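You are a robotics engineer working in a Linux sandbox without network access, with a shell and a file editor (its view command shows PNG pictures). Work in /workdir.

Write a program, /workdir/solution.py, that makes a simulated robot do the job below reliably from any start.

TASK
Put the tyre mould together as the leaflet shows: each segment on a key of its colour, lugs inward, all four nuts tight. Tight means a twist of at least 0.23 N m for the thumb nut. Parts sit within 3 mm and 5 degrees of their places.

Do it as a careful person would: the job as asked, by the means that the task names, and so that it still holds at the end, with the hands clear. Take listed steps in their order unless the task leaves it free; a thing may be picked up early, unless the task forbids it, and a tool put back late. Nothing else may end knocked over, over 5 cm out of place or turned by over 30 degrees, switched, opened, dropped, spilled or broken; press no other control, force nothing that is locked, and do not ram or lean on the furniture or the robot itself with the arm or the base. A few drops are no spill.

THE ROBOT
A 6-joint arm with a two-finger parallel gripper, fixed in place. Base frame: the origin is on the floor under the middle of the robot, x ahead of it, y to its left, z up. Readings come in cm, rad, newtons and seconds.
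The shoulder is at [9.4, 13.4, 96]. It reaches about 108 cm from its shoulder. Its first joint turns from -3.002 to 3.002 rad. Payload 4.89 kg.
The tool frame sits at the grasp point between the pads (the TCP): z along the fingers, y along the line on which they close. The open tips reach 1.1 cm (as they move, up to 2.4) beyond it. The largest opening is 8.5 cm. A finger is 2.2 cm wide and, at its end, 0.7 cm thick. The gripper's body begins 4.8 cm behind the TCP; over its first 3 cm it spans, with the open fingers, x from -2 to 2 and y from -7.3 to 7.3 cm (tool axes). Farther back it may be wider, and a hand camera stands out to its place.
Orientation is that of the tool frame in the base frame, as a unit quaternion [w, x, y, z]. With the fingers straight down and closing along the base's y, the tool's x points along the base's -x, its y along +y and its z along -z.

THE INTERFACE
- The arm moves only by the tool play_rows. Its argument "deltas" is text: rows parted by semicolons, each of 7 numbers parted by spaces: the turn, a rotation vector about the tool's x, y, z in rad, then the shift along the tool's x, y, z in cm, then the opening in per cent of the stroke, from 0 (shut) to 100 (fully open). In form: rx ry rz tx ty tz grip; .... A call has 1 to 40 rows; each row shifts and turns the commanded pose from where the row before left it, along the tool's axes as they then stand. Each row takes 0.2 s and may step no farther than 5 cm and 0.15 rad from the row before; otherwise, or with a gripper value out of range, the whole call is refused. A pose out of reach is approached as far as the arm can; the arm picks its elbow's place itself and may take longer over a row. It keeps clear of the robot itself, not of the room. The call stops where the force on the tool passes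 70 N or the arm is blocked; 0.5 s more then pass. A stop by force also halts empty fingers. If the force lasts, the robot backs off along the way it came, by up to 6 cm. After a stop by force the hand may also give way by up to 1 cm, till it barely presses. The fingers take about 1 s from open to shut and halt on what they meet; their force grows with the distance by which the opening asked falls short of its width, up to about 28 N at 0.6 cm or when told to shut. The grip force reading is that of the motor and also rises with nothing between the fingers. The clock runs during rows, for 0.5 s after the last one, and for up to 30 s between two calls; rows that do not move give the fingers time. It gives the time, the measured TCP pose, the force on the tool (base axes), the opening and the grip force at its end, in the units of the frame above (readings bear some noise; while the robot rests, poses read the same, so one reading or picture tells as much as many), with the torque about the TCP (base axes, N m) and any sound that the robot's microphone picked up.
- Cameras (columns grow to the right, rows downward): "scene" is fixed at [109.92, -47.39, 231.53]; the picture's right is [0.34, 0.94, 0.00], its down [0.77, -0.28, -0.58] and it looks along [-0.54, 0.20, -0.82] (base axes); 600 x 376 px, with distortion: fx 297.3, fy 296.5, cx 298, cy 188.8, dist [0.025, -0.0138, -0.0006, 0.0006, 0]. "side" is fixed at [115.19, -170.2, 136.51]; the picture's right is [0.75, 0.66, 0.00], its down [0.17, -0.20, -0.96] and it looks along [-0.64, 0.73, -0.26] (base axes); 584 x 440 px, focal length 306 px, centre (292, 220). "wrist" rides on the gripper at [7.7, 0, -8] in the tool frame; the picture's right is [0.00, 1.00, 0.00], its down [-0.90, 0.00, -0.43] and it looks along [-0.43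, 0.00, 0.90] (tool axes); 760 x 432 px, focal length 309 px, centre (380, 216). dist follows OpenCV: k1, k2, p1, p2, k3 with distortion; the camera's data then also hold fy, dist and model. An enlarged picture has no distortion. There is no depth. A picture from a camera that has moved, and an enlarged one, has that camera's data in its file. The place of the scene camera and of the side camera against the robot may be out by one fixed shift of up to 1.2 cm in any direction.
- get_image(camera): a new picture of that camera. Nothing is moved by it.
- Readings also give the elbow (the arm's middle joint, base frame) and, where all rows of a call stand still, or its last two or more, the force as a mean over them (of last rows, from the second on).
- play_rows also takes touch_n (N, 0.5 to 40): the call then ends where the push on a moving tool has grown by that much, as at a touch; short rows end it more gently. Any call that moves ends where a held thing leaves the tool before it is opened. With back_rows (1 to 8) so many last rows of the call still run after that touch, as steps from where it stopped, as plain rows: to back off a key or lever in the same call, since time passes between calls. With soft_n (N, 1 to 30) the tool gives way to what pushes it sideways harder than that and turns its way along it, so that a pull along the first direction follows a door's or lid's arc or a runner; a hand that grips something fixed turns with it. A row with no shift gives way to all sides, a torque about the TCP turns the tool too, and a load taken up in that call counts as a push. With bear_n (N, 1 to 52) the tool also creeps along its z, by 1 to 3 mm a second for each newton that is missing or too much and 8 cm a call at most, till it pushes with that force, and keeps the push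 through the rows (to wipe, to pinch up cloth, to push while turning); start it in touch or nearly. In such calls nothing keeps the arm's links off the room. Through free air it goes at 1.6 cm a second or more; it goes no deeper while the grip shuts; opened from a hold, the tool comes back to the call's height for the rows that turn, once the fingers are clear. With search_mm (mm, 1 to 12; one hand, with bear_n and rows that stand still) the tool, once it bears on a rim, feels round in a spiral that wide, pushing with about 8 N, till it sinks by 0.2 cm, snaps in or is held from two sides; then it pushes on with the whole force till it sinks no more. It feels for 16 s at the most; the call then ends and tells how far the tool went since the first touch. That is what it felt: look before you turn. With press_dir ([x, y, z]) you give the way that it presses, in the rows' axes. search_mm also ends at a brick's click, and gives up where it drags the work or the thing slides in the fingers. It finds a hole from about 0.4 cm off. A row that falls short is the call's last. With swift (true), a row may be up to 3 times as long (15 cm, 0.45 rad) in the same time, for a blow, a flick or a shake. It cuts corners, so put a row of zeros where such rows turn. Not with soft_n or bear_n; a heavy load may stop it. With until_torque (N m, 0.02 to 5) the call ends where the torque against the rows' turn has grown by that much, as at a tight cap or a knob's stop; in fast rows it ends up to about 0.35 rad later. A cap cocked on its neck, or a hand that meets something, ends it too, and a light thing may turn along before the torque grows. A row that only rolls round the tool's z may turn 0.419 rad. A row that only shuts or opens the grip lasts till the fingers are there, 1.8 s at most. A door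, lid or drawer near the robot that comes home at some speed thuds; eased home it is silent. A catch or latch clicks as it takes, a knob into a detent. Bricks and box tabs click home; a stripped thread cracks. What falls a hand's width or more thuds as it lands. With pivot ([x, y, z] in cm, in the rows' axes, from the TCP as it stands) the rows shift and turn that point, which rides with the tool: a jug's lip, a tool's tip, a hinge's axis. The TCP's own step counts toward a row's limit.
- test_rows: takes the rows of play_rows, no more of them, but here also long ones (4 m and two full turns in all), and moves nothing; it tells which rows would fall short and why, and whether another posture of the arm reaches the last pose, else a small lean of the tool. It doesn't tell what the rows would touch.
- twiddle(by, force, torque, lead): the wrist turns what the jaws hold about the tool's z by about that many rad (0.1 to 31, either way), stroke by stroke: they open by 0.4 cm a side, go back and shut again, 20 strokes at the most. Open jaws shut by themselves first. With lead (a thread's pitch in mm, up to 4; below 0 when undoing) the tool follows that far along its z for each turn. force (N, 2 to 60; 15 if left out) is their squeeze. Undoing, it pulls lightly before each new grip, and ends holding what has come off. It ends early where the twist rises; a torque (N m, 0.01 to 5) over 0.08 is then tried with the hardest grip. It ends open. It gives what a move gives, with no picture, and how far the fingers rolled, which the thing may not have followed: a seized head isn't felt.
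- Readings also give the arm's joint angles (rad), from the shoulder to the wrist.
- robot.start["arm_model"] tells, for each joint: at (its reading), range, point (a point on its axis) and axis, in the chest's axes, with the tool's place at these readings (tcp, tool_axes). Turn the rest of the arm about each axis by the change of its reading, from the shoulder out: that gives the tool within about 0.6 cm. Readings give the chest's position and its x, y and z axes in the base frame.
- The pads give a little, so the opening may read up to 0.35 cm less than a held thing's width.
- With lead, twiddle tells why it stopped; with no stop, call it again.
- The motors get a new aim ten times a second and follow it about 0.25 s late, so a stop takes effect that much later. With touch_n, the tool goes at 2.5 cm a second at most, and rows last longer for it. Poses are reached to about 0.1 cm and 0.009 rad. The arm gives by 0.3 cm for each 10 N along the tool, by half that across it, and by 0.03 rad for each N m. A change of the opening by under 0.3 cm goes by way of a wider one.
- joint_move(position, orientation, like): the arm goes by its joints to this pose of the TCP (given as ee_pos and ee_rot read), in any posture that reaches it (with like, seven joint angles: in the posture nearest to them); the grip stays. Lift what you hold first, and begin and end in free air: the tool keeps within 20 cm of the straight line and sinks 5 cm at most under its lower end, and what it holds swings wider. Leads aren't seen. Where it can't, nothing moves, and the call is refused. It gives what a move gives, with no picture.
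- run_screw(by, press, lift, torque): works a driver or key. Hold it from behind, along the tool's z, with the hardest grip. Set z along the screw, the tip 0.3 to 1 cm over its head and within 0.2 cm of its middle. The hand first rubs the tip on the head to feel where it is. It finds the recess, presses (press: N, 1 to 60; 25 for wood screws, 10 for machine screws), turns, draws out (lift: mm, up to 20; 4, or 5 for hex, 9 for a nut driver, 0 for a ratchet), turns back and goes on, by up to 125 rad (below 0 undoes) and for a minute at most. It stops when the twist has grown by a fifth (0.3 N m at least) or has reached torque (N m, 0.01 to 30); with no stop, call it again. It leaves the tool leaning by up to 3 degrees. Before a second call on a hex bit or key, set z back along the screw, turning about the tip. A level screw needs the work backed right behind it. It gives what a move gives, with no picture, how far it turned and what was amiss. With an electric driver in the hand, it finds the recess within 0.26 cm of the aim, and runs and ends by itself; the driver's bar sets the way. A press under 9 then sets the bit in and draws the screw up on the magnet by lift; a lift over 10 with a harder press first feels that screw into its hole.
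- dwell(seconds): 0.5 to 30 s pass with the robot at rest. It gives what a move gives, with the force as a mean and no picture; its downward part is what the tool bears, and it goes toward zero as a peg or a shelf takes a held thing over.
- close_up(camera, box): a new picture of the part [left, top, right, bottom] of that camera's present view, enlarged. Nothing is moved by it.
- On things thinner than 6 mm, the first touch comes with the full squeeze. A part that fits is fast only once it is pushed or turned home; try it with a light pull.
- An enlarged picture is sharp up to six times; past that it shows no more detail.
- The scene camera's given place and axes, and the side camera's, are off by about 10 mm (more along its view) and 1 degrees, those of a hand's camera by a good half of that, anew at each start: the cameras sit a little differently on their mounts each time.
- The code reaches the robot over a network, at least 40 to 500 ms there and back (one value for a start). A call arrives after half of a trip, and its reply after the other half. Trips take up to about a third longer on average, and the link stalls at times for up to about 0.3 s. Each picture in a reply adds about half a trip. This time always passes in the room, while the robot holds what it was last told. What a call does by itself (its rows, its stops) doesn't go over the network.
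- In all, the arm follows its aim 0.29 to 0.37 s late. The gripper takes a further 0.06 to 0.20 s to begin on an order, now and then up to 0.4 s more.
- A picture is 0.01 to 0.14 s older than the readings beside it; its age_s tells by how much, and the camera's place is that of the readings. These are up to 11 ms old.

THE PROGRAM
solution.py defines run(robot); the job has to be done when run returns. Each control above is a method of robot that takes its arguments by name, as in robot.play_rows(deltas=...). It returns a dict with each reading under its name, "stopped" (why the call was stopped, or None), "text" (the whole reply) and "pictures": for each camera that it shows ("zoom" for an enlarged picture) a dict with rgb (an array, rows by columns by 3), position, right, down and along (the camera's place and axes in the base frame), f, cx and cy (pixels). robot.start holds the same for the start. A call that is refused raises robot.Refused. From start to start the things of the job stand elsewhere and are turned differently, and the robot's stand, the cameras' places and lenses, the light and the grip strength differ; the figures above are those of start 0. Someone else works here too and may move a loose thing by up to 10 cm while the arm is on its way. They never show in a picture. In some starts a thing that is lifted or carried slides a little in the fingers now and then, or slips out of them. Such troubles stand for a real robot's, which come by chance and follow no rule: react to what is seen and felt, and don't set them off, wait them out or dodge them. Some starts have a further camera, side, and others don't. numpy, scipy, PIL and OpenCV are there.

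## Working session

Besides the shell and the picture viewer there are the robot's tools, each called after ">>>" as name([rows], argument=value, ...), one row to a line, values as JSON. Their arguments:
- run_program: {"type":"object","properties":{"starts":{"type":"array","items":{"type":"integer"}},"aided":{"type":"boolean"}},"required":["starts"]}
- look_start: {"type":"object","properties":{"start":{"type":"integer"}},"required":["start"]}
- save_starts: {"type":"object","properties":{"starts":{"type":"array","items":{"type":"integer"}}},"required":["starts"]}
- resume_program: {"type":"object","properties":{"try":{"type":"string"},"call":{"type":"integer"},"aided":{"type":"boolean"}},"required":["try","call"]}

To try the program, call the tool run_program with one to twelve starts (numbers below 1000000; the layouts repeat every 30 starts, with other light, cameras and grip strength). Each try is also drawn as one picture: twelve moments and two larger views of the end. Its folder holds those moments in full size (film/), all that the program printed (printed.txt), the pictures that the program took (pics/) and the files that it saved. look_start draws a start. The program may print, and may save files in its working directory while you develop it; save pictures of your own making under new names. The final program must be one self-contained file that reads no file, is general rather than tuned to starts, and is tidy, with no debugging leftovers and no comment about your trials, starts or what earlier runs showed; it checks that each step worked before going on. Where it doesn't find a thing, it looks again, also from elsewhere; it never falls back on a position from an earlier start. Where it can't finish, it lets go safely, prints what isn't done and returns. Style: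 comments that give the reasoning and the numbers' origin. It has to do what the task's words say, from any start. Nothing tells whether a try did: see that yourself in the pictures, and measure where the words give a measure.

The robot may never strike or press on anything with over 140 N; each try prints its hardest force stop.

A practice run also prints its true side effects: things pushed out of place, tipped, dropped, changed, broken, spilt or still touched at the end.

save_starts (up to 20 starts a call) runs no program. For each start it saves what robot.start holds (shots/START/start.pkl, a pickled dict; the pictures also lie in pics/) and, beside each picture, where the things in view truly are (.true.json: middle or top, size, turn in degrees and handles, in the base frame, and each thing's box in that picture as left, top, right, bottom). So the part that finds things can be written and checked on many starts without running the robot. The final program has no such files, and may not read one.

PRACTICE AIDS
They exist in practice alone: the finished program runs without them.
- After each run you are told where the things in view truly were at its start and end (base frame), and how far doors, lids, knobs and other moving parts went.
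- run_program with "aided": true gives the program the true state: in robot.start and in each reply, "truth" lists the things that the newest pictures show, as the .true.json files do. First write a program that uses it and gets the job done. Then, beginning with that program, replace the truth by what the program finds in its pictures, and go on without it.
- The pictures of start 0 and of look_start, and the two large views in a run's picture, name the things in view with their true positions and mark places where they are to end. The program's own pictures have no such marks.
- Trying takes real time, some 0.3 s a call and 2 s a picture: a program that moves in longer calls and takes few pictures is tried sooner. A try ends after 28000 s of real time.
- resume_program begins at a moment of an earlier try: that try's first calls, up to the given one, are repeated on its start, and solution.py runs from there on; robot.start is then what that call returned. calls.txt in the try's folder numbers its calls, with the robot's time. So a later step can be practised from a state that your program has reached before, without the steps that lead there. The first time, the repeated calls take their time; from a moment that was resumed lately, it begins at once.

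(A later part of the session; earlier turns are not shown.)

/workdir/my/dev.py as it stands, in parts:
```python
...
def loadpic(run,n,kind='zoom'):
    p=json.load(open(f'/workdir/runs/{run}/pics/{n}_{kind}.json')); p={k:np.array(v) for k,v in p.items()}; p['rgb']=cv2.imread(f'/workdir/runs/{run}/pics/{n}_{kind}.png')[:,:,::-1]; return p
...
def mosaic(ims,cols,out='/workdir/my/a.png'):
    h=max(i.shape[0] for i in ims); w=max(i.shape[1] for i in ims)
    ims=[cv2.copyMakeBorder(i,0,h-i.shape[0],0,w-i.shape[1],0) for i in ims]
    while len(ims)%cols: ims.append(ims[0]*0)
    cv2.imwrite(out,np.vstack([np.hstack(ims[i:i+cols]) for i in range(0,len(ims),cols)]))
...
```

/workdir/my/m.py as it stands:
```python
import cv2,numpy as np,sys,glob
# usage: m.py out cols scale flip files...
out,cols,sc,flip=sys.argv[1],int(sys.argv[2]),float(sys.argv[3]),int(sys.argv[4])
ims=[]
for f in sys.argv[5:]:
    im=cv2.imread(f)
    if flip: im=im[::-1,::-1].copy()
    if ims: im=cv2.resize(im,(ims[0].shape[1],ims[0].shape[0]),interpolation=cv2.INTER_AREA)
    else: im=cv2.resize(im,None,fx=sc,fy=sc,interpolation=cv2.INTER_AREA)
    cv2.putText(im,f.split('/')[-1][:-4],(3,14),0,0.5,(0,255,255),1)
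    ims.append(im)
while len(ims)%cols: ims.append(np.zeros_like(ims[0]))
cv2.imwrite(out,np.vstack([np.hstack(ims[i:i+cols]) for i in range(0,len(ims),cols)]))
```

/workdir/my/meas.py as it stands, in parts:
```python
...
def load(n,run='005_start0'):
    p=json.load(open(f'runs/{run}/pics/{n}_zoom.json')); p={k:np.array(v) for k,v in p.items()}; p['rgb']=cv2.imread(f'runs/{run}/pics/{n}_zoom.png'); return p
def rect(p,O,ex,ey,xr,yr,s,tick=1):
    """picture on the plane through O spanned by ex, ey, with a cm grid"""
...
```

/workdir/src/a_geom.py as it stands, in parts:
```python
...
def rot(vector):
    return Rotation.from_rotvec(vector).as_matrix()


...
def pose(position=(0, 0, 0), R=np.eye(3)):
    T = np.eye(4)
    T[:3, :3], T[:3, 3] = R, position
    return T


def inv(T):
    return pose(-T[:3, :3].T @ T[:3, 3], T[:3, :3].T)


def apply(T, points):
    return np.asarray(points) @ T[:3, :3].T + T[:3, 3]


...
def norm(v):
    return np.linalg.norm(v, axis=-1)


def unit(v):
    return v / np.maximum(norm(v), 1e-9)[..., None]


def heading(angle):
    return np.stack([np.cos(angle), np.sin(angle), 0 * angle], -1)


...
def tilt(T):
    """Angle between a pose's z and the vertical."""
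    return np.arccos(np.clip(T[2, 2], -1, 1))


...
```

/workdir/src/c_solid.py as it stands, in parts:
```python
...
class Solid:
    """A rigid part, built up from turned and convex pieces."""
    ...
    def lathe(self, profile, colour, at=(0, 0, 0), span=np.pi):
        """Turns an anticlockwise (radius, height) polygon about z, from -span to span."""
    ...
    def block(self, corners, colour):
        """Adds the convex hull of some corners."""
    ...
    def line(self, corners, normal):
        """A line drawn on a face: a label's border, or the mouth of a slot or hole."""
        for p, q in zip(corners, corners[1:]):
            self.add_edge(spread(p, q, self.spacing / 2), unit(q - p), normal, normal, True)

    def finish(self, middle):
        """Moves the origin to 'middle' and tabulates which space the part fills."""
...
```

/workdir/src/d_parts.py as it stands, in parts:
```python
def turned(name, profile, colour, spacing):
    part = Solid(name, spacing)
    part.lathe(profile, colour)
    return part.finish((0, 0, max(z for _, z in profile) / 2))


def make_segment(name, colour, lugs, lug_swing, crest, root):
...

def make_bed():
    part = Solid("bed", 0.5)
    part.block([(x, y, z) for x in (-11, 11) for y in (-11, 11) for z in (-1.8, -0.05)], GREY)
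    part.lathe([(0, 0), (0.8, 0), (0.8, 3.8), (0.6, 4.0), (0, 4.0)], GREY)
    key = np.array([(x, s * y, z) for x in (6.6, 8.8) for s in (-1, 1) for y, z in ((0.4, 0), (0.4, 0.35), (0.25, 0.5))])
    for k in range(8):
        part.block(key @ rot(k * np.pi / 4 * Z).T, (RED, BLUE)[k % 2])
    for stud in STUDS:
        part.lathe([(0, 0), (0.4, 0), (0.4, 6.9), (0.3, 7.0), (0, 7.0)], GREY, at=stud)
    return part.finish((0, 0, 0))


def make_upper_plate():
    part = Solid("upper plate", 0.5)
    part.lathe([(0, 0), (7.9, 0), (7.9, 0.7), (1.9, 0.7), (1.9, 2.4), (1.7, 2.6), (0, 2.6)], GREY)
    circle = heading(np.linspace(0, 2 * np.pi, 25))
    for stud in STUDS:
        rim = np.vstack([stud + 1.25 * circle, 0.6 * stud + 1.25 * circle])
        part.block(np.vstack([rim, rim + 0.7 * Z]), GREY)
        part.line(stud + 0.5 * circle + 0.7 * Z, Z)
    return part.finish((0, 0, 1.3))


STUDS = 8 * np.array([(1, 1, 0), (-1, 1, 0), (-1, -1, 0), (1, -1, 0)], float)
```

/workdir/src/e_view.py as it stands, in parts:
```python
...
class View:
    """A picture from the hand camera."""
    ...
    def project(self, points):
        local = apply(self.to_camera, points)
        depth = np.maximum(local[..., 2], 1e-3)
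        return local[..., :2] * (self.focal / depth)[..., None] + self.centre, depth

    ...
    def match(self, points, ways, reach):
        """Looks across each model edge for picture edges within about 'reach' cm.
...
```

```bash
cd /workdir; P=runs/005_start0/pics; python3 my/m.py my/a.png 2 1.0 0 $P/029_zoom.png $P/035_zoom.png $P/077_zoom.png $P/083_zoom.png $P/089_zoom.png $P/041_zoom.png;  python3 my/m.py my/b.png 3 0.7 0 $P/003_zoom.png $P/004_zoom.png $P/005_zoom.png $P/006_zoom.png $P/007_zoom.png $P/008_zoom.png $P/009_zoom.png $P/010_zoom.png $P/011_zoom.png
```

```text
(no output)
```

View /workdir/my/a.png

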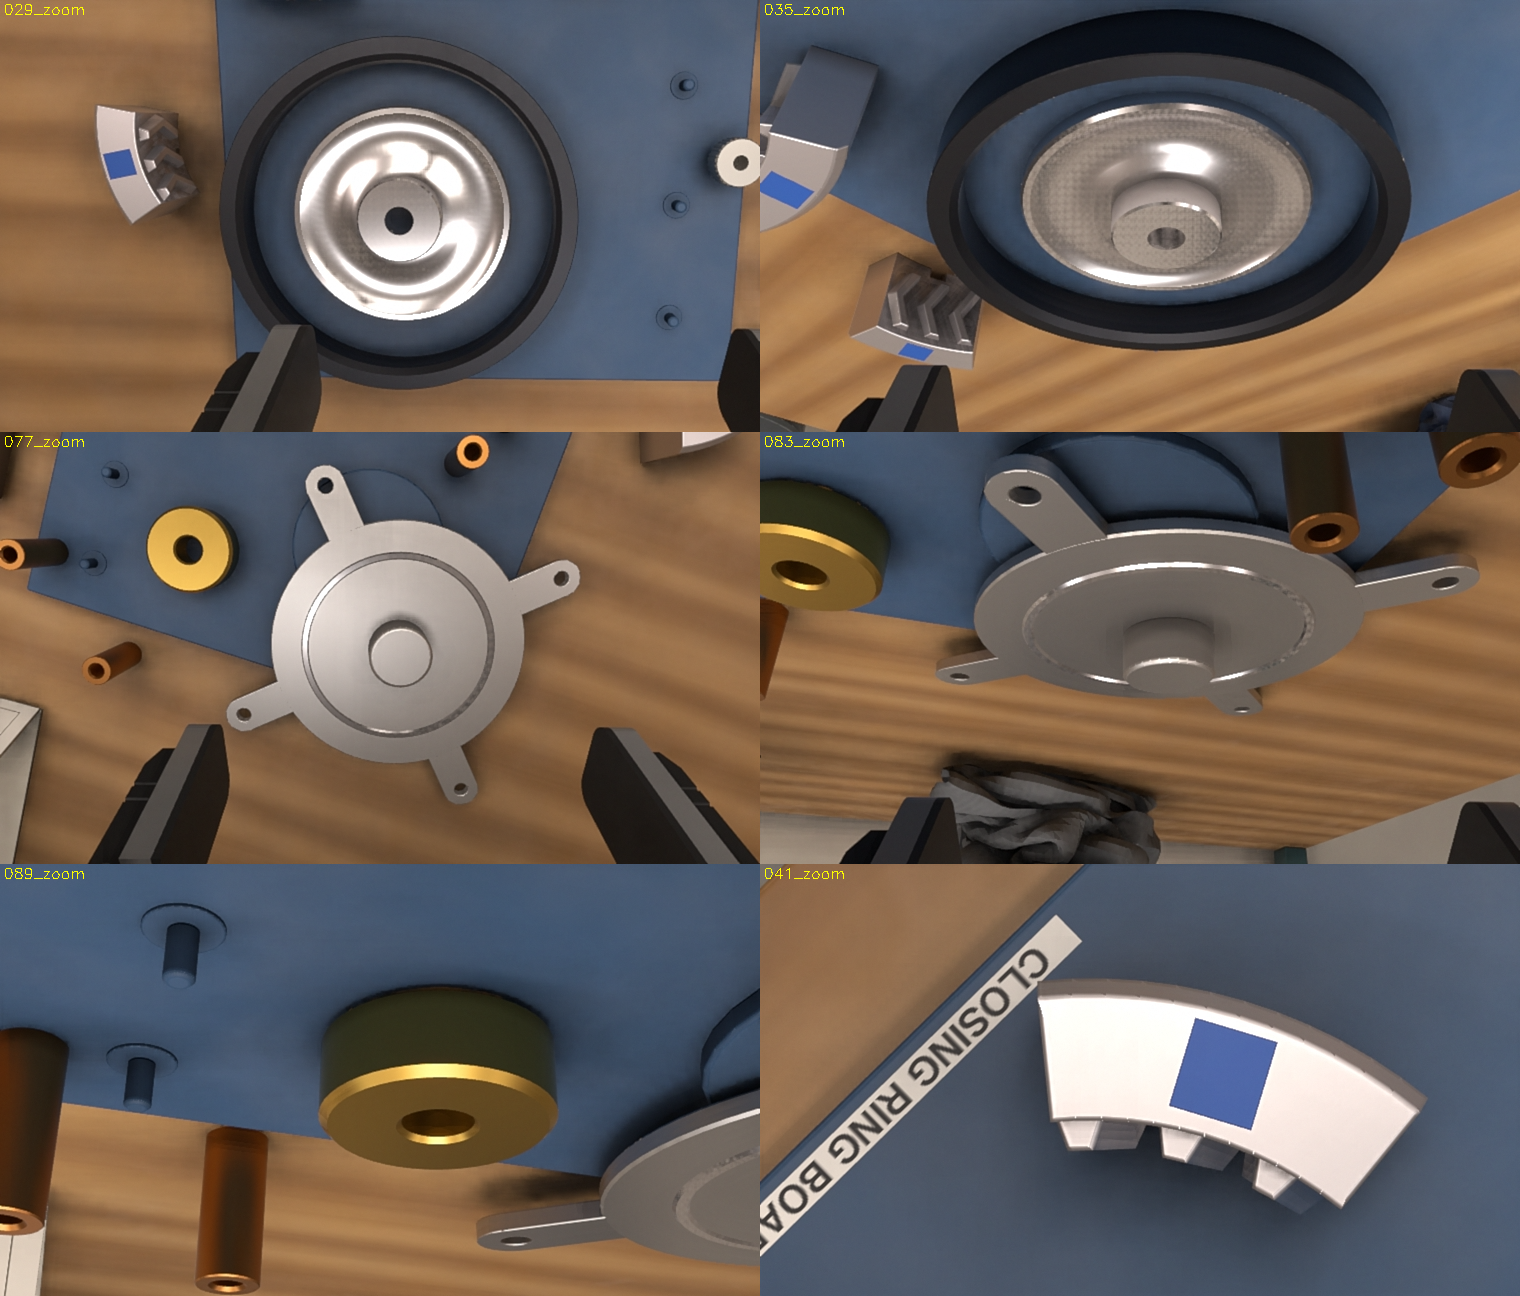

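View /workdir/my/b.png

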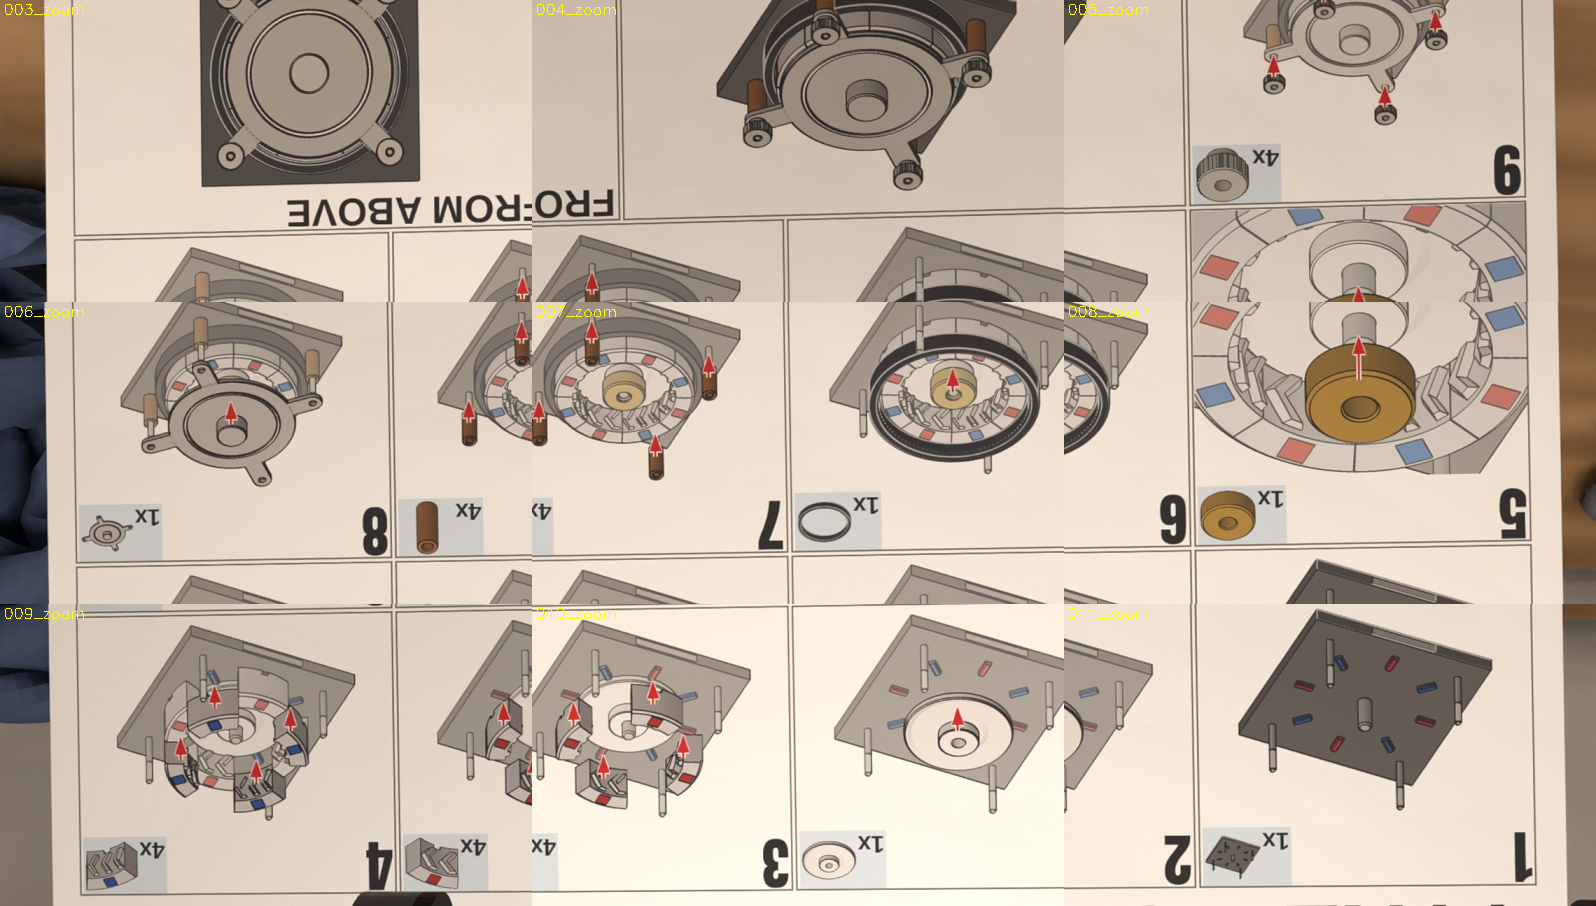

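```bash
cd /workdir; cat > my/rect.py <<'E'
exec(open('/workdir/my/dev.py').read())
CAL=pickle.load(open('/workdir/my/cal.pkl','rb'))
from scipy.optimize import least_squares
def circ_fit(views,T,circles,reaches=(.3,.2,.15,.1,.07,.05,.03,.03,.02,.02),free_tilt=False,fixz=0):
    """circles: list of [r,z,(side)] ; joint fit of the centre, tilt and each circle's r, z"""
    C=np.array(circles,float); n=len(C); a=np.linspace(0,2*np.pi,120,endpoint=False)
    for reach in reaches:
        H=np.eye(5+2*n)*0.3; g=np.zeros(5+2*n); sc=np.zeros((n,len(views)))
        if not free_tilt: H[3,3]=H[4,4]=1e12
        H[2,2]=1e12
        for i,(r,z,side) in enumerate(C):
            for k,v in enumerate(views):
                P=apply(T,r*heading(a)+z*Z); D=heading(a+np.pi/2)@T[:3,:3].T
                if side: 
                    ok=side*((v.eye-P)*(heading(a)@T[:3,:3].T)).sum(1)>1; P,D=P[ok],D[ok]
                f=v.match(P,D,reach) if len(P)>3 else None
                if not f: continue
                P,m,e,w,s=f; J=np.zeros((len(P),5+2*n)); J[:,:3]=m; J[:,3:5]=np.cross(P-T[:3,3],m)[:,:2]
                loc=apply(inv(T),P); rad=unit(loc*[1,1,0])@T[:3,:3].T
                J[:,5+2*i]=(m*rad).sum(1); J[:,6+2*i]=m@T[:3,2]
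                W=J.T*(w/s**2); H+=W@J; g+=W@e; sc[i,k]=w.mean()
        x=np.linalg.solve(H,g); T=pose(T[:3,3]+x[:3],rot([x[3],x[4],0])@T[:3,:3]); C[:,:2]+=x[5:].reshape(-1,2)
    return T,C,sc
def drawc(v,T,C,k=2):
    im=cv2.resize(np.clip(v.rgb[:,:,::-1],0,255).astype(np.uint8),None,fx=k,fy=k,interpolation=cv2.INTER_CUBIC)
    a=np.linspace(0,2*np.pi,90)
    for r,z,*_ in C:
        for u in v.project(apply(T,r*heading(a)+z*Z))[0]: cv2.circle(im,tuple(((u*k-.5)*16).astype(int)),12,(0,255,0),-1,cv2.LINE_AA,4)
    return im
if __name__=='__main__':
    M,B=CAL[0]
    V=lambda *ns:[View(loadpic('005_start0',n),8.5,M) for n in ns]
    v=V('029','035')
    T,C,sc=circ_fit(v,pose((88.4,18.7,74.8)),[(10.05,2.4,0),(9.2,2.4,0),(10.05,0,1),(8.85,0.2,-1),(8.85,1.9,-1)],reaches=(.15,.1,.07,.05,.03,.03,.02)); print(T[:3,3],np.c_[C,sc])
    T2,C2,sc=circ_fit(v,pose((88.4,18.7,74.8)),[(6.45,.7,0),(2.4,2.2,0),(.83,2.2,0),(6.45,0,1)],reaches=(.15,.1,.07,.05,.03,.03,.02)); print(T2[:3,3],np.c_[C2,sc])
    ims=[drawc(x,T,np.r_[C,C2]) for x in v]
    mosaic(ims,1)
E
python3 my/rect.py
```

```text
[88.296 18.705 74.8  ] [[10.017  2.384  0.     0.582  0.846]
 [ 9.127  2.443  0.     0.92   0.638]
 [10.023  0.124  1.     0.     0.914]
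 [ 8.922  0.185 -1.     0.711  0.575]
 [ 8.867  1.986 -1.     0.652  0.788]]
[88.311 18.714 74.8  ] [[6.377 0.653 0.    0.868 0.563]
 [2.296 2.242 0.    0.721 0.602]
 [0.794 2.223 0.    0.88  0.786]
 [6.474 0.091 1.    0.    0.529]]
```

View /workdir/my/a.png

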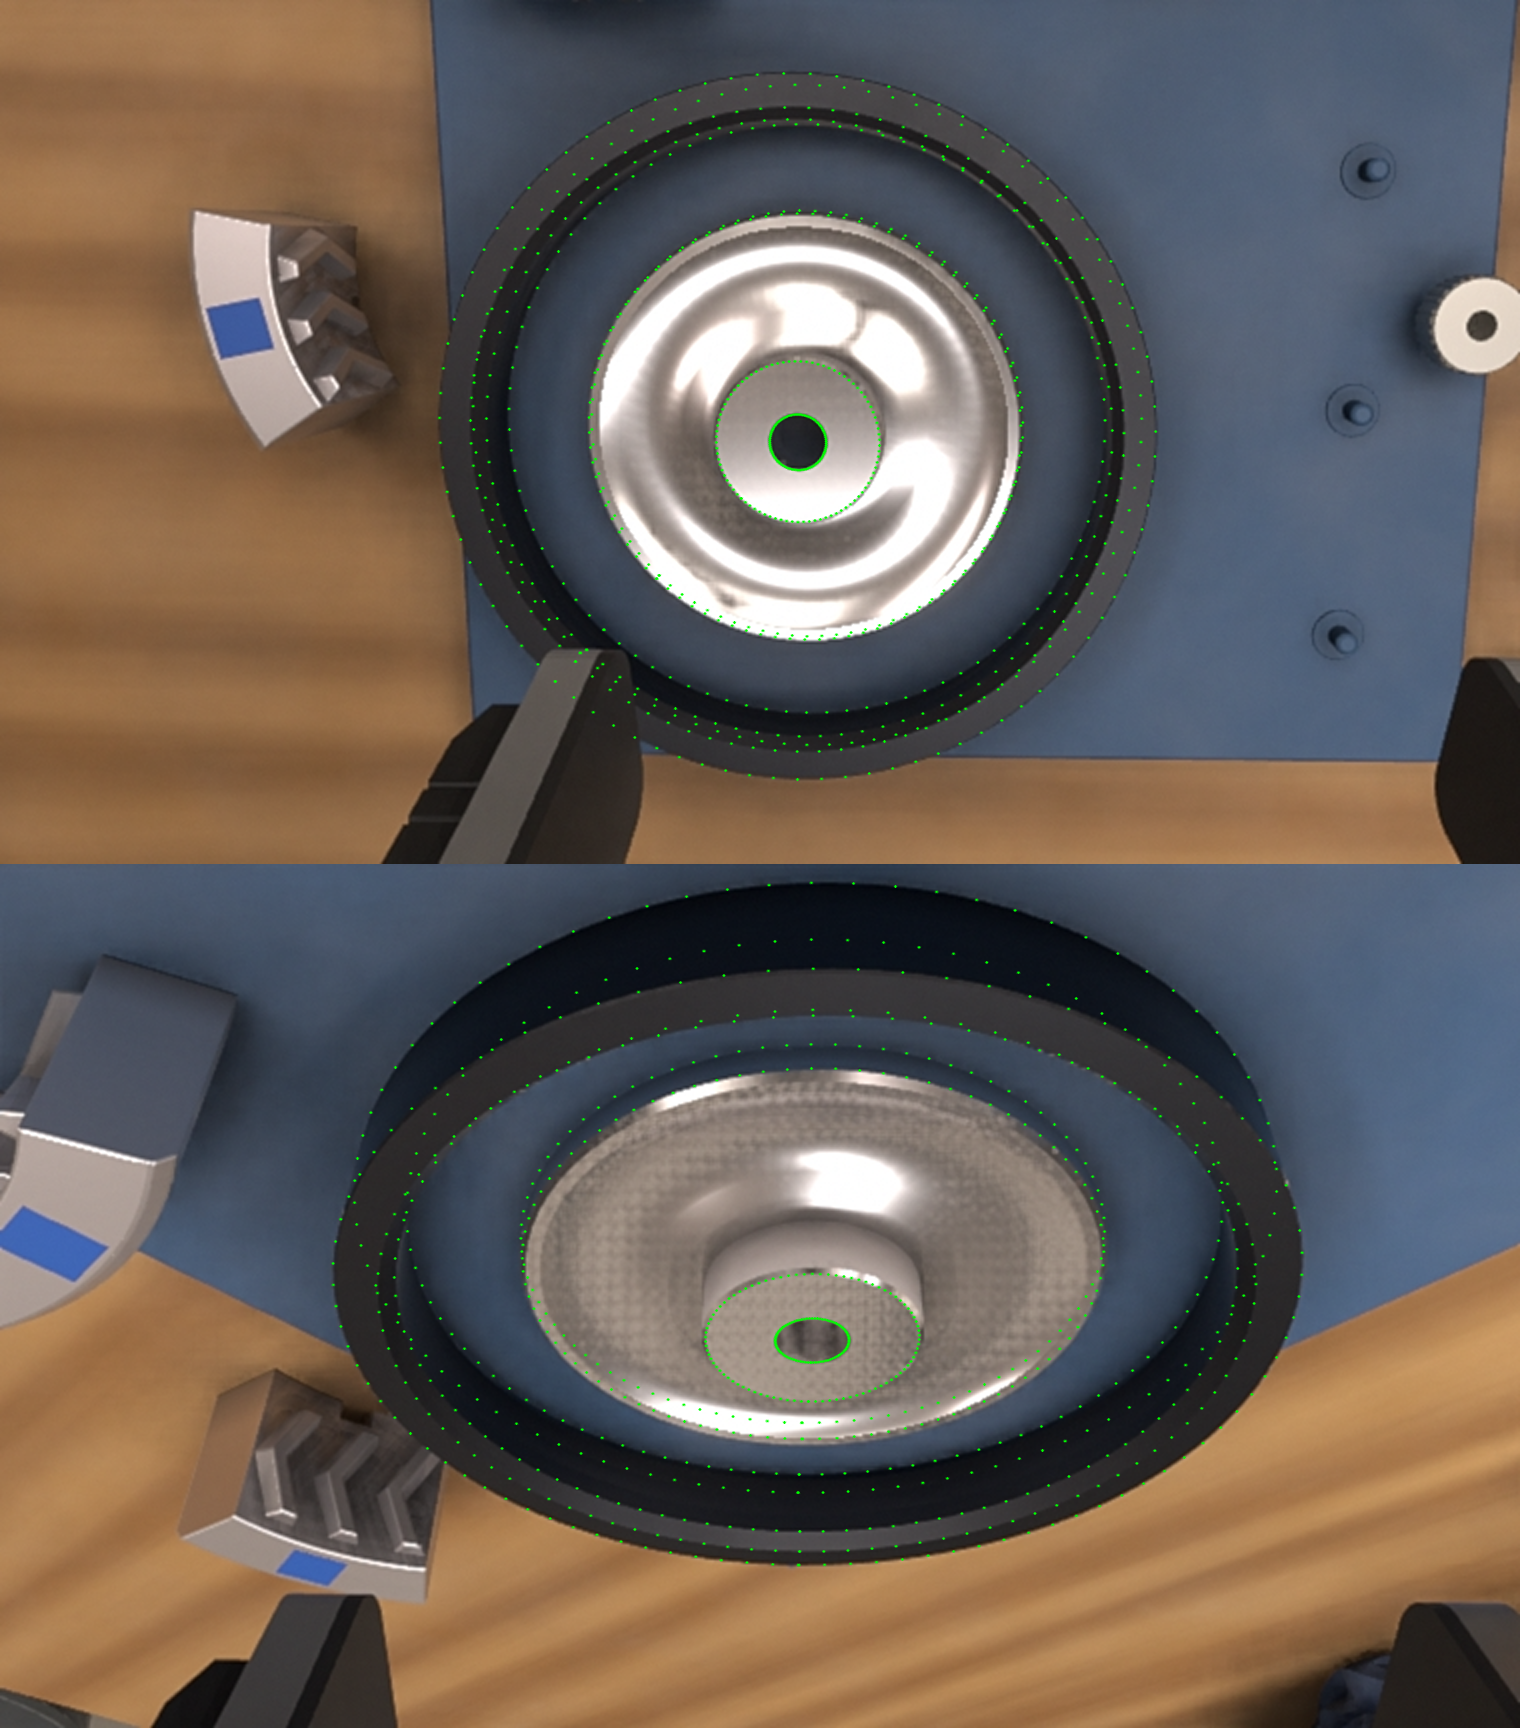

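```bash
cd /workdir; cat > my/t4.py <<'E'
exec(open('/workdir/my/rect.py').read().split("if __name__")[0])
M,B=CAL[0]
V=lambda *ns:[View(loadpic('005_start0',n),8.5,M) for n in ns]
v=V('077','083')
def tri(vs,uvs):
    A=np.zeros((3,3)); b=np.zeros(3)
    for x,uv in zip(vs,uvs):
        d=unit(x.camera[:3,:3]@np.r_[(np.array(uv)-x.centre)/x.focal,1]); P=np.eye(3)-np.outer(d,d); A+=P; b+=P@x.eye
    return np.linalg.solve(A,b)
h0=[(325,53),(561,146),(460,357),(244,282)]; h1=[(264,63),(685,150),(481,276),(199,244)]
H=np.array([tri(v,p) for p in zip(h0,h1)]); print(H, norm(H-H.mean(0)))
n=unit(np.cross(H[2]-H[0],H[3]-H[1])); n*=np.sign(n[2]); x=unit(H[0]-H[1]); x=unit(x-n*(x@n))
T=pose(H.mean(0),np.stack([x,np.cross(n,x),n],1)); print(np.degrees(tilt(T)))
T,C,sc=circ_fit(v,T,[(7.9,0,0),(7.9,-.4,1),(6.0,0,0),(5.6,0,0),(1.8,2,0),(1.9,0.1,1)],reaches=(.25,.2,.15,.1,.07,.05,.03,.03,.02),free_tilt=True); print(T[:3,3],np.c_[C,sc])
mosaic([drawc(x,T,C,2)[100:800,300:1500] for x in v],1)
pickle.dump(T,open('my/up.pkl','wb'))
E
python3 my/t4.py
```

```text
[[40.438 63.449 76.687]
 [29.577 75.284 76.013]
 [41.489 86.22  75.016]
 [52.285 74.294 75.757]] [11.404 11.381 11.452 11.35 ]
4.239719455552743
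[40.933 74.865 75.868] [[ 8.366 -0.045  0.     0.759  0.614]
 [ 8.378 -0.035  1.     0.502  0.687]
 [ 5.925 -0.046  0.     0.727  0.35 ]
 [ 5.922 -0.045  0.     0.734  0.353]
 [ 1.913  2.07   0.     0.705  0.322]
 [ 1.979  0.003  1.     0.912  0.605]]
```

View /workdir/my/a.png

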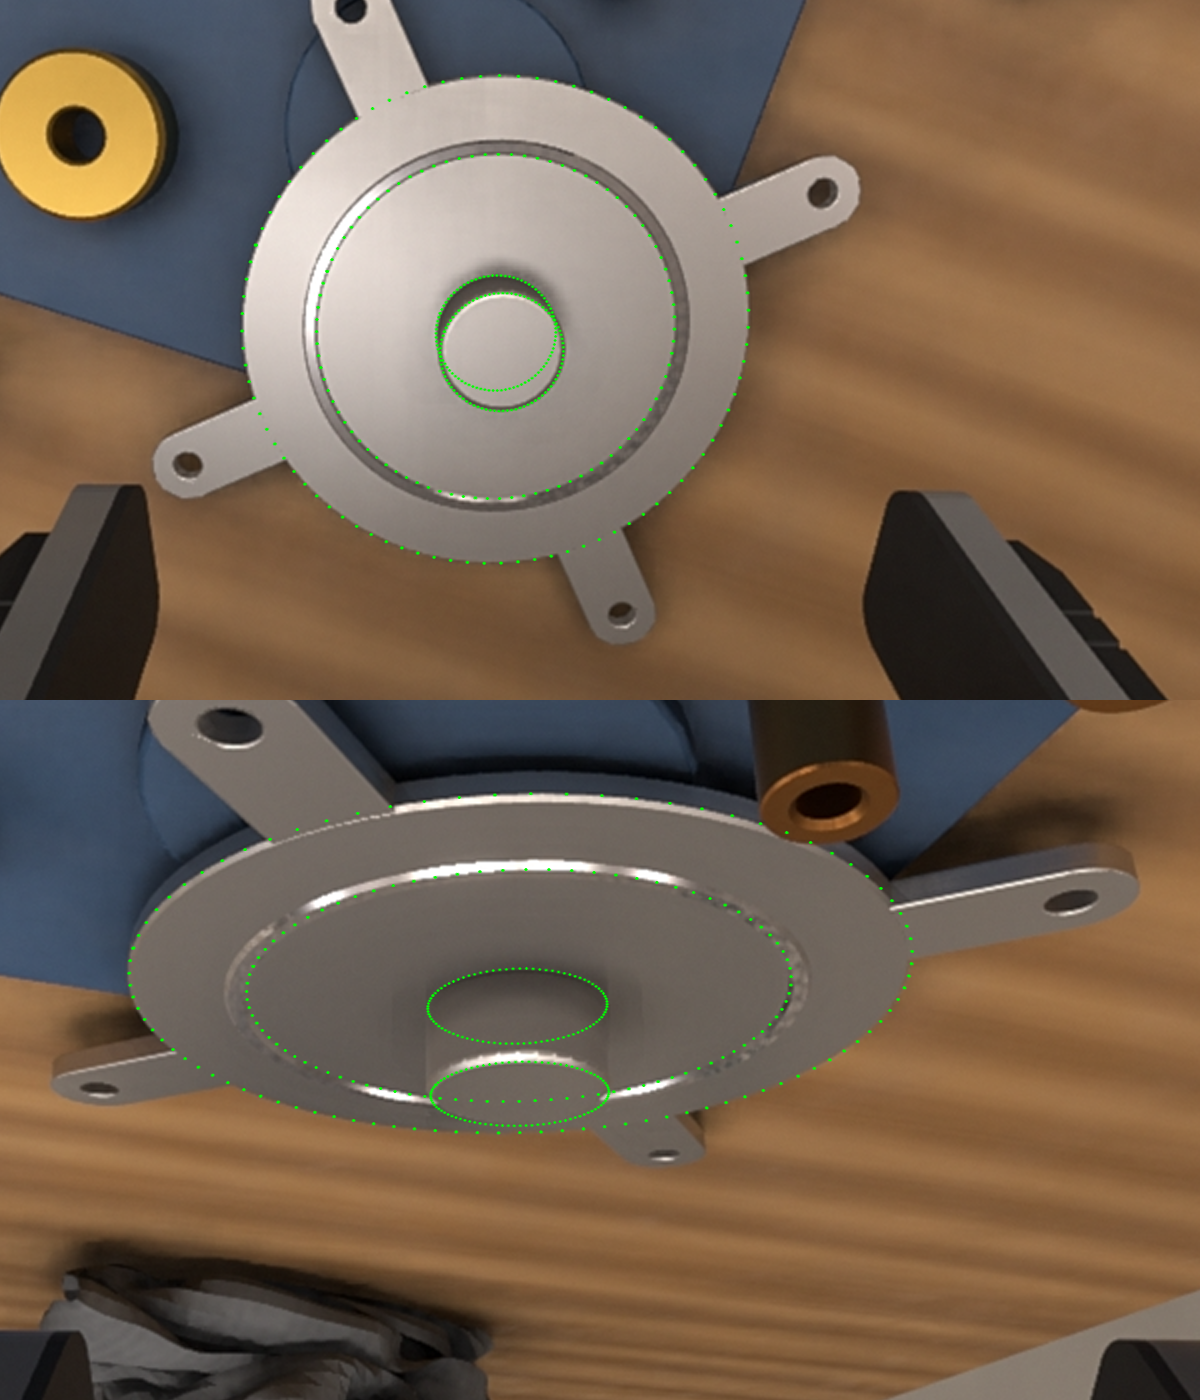

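```bash
cd /workdir; cat > my/t5.py <<'E'
exec(open('/workdir/my/dev.py').read())
CAL=pickle.load(open('/workdir/my/cal.pkl','rb'))
stud=turned('stud',[(0,0),(.4,0),(.4,6.9),(.3,7),(0,7)],GREY,.2)
key=Solid('k',.15); key.block(np.array([(x, s * y, z) for x in (6.6, 8.8) for s in (-1, 1) for y, z in ((0.4, 0), (0.4, 0.35), (0.25, 0.5))]),RED); key.finish((7.7,0,0))
R=[];K=[]
for s,(M,B) in CAL.items():
    d=pickle.load(open(f'runs/009_start{s}/data.pkl','rb')); V=[View(p,8.5,M) for p in d['cal']]
    r=[]
    for st in STUDS:
        T,sc=fit(V,stud,B@pose(st+3.5*Z),[.1,.07,.05,.03,.03,.02],slack=(1,1,1,1e-4,1e-4,1e-4)); p=apply(inv(B),T[:3,3]); r.append(np.abs(p))
    R.append(r)
    K.append([apply(inv(B@pose(R=rot(k*np.pi/4*Z))),fit(V,key,B@pose(R=rot(k*np.pi/4*Z))@pose((7.7,0,0)),[.1,.07,.05,.03,.03,.02],slack=(1,1,1,1e-4,1e-4,1e-4))[0][:3,3]) for k in range(8)])
print(np.mean(R,1)); print(np.mean(R,(0,1)),np.std(R,(0,1))); print(np.mean(K,(0,1)),np.std(K,(0,1)))
E
python3 my/t5.py
```

```text
[[8.062 8.063 3.554]
 [8.082 8.086 3.523]
 [8.045 8.045 3.586]
 [8.1   8.109 3.586]
 [8.055 8.053 3.584]
 [8.065 8.064 3.549]
 [8.069 8.068 3.547]
 [8.068 8.078 3.565]]
[8.068 8.071 3.562] [0.022 0.022 0.027]
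[7.671 0.001 0.056] [0.022 0.009 0.024]
```

```bash
cd /workdir; python3 - <<'E'
import re
s=open('src/d_parts.py').read()
a=s.index('def make_bed')
s=s[:a]+'''def make_bed():
    part = Solid("bed", 0.5)
    part.block([(x * half, y * half, z) for x in (-1, 1) for y in (-1, 1)
                for half, z in ((11, -1.8), (11, -0.1), (10.9, 0))], GREY)
    part.lathe([(0, 0), (0.8, 0), (0.8, 3.8), (0.6, 4.0), (0, 4.0)], GREY)
    key = np.array([(x, s * y, z) for x in (6.55, 8.8) for s in (-1, 1) for y, z in ((0.4, 0), (0.4, 0.35), (0.25, 0.5))])
    for k in range(8):
        part.block(key @ rot(k * np.pi / 4 * Z).T, (RED, BLUE)[k % 2])
    for stud in STUDS:
        part.lathe([(0, 0), (0.4, 0), (0.4, 6.9), (0.3, 7.0), (0, 7.0)], GREY, at=stud)
    return part.finish((0, 0, 0))


def make_upper_plate():
    part = Solid("upper plate", 0.5)
    part.lathe([(0, 0), (8.4, 0), (8.4, 0.6), (2.0, 0.6), (2.0, 2.5), (1.9, 2.6), (0, 2.6)], GREY)
    circle = heading(np.linspace(0, 2 * np.pi, 25))
    for radius in (5.92, 6.4):
        part.line(radius * heading(np.linspace(0, 2 * np.pi, 61)) + 0.6 * Z, Z)
    for stud in STUDS:
        rim = np.vstack([stud + 1.2 * circle, 0.6 * stud + 1.2 * circle])
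        part.block(np.vstack([rim, rim + 0.6 * Z]), GREY)
        part.line(stud + 0.48 * circle + 0.6 * Z, Z)
    return part.finish((0, 0, 1.3))


STUDS = 11.4 * heading((np.arange(4) + 0.5) * np.pi / 2)
BED, UPPER = make_bed(), make_upper_plate()
COARSE = make_segment("coarse segment", RED, (-11, 11), 4.5, 5.5, 9.3)
FINE = make_segment("fine segment", BLUE, (-14.8, 0, 14.8), 3.3, 3.7, 5.8)
LOWER = turned("lower plate", [(0.82, 0), (6.47, 0), (6.47, 0.55), (6.37, 0.65), (2.4, 0.75), (2.4, 2.1), (2.3, 2.2),
                               (0.82, 2.2)], GREY, 0.4)
CORE = turned("bead core", [(0.98, 0), (2.5, 0), (2.7, 0.2), (2.7, 2.0), (2.5, 2.2), (0.98, 2.2), (0.83, 2.05),
                            (0.83, 0.15)], BRASS, 0.25)
RING = turned("closing ring", [(9.13, 0), (10.03, 0), (10.03, 2.4), (9.13, 2.4), (8.85, 2.0), (8.85, 0.4)], BLACK, 0.6)
BUSH = turned("bush", [(0.53, 0), (0.9, 0), (0.9, 4.4), (0.53, 4.4), (0.44, 4.3), (0.44, 0.1)], COPPER, 0.17)
NUT = turned("thumb nut", [(0.4, 0), (0.8, 0), (0.8, 0.8), (1.2, 0.8), (1.2, 2.0), (0.4, 2.0)], GREY, 0.17)
'''
open('src/d_parts.py','w').write(s)
E
sed -i 's/^t=time.time(); BED=make_bed().*$//' my/t1.py; python3 my/t1.py; python3 my/t5.py
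cat > my/t6.py <<'E'
exec(open('/workdir/my/dev.py').read())
ims=[]
for s in (28,11,17,3):
    d=pickle.load(open(f'runs/009_start{s}/data.pkl','rb'))
    ims+= [np.asarray(d['survey'][k]['rgb'])[:,:,::-1] for k in (7,4)]
mosaic(ims,2)
E
python3 my/t6.py
```

```text
009_start0/d [-1.141 -0.261 -0.161] [-1.085 -0.227 -0.175] [60.037 38.918 75.739] [60.04  38.925 75.779] [0.6  0.65 0.62 0.59] 0.2
     single view: [[-0.0, 0.01, 0.01], [0.0, -0.01, -0.08], [-0.0, -0.0, 0.01], [0.0, -0.0, 0.03]]
009_start11/ [-0.482 -1.029  1.064] [-0.5   -1.037  1.156] [49.403 42.454 75.822] [49.405 42.449 75.881] [0.65 0.68 0.64 0.64] 0.2
     single view: [[0.01, 0.0, -0.0], [-0.01, -0.0, -0.02], [0.0, -0.01, 0.02], [0.01, 0.01, 0.02]]
009_start17/ [0.358 0.768 0.032] [ 0.301  0.812 -0.064] [38.899 45.904 75.821] [38.892 45.91  75.869] [0.65 0.69 0.66 0.66] 0.2
     single view: [[-0.01, 0.0, 0.03], [-0.0, 0.0, -0.04], [0.0, 0.0, 0.0], [-0.0, -0.01, -0.01]]
009_start21/ [0.428 0.02  0.03 ] [ 0.335 -0.002  0.106] [52.957 38.953 75.857] [52.961 38.955 75.895] [0.61 0.65 0.61 0.61] 0.2
     single view: [[-0.01, -0.01, -0.01], [-0.0, 0.01, -0.06], [0.0, -0.01, 0.03], [0.01, -0.01, 0.01]]
009_start28/ [ 0.621 -0.585  1.685] [ 0.597 -0.589  1.516] [46.462 47.715 75.795] [46.466 47.725 75.863] [0.67 0.69 0.63 0.63] 0.2
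     single view: [[-0.01, -0.0, 0.02], [-0.0, 0.01, -0.01], [0.01, 0.0, 0.02], [-0.01, -0.01, -0.04]]
009_start29/ [-0.468 -0.277  1.3  ] [-0.482 -0.275  1.284] [42.475 35.391 75.798] [42.475 35.392 75.865] [0.67 0.7  0.66 0.68] 0.2
     single view: [[-0.0, 0.0, 0.02], [-0.0, -0.0, -0.04], [0.0, -0.0, 0.01], [0.0, -0.01, 0.01]]
009_start3/d [ 0.309 -0.278  0.34 ] [ 0.322 -0.29   0.367] [49.399 35.33  75.83 ] [49.404 35.333 75.893] [0.68 0.68 0.66 0.65] 0.1
     single view: [[-0.0, 0.0, 0.0], [0.01, 0.0, -0.03], [0.0, 0.0, 0.01], [-0.0, -0.01, 0.03]]
009_start6/d [-0.291  0.145  1.236] [-0.305  0.146  1.15 ] [52.4   44.375 75.763] [52.404 44.385 75.8  ] [0.63 0.67 0.63 0.64] 0.2
     single view: [[-0.01, 0.0, -0.0], [0.0, 0.01, -0.03], [0.01, -0.01, 0.03], [-0.01, -0.02, -0.03]]
[[8.077 8.079 3.551]
 [8.07  8.075 3.515]
 [8.073 8.073 3.538]
 [8.073 8.076 3.543]
 [8.074 8.071 3.528]
 [8.073 8.073 3.517]
 [8.073 8.072 3.523]
 [8.075 8.079 3.553]]
[8.074 8.075 3.534] [0.005 0.005 0.021]
[7.672 0.    0.029] [0.016 0.007 0.021]
```

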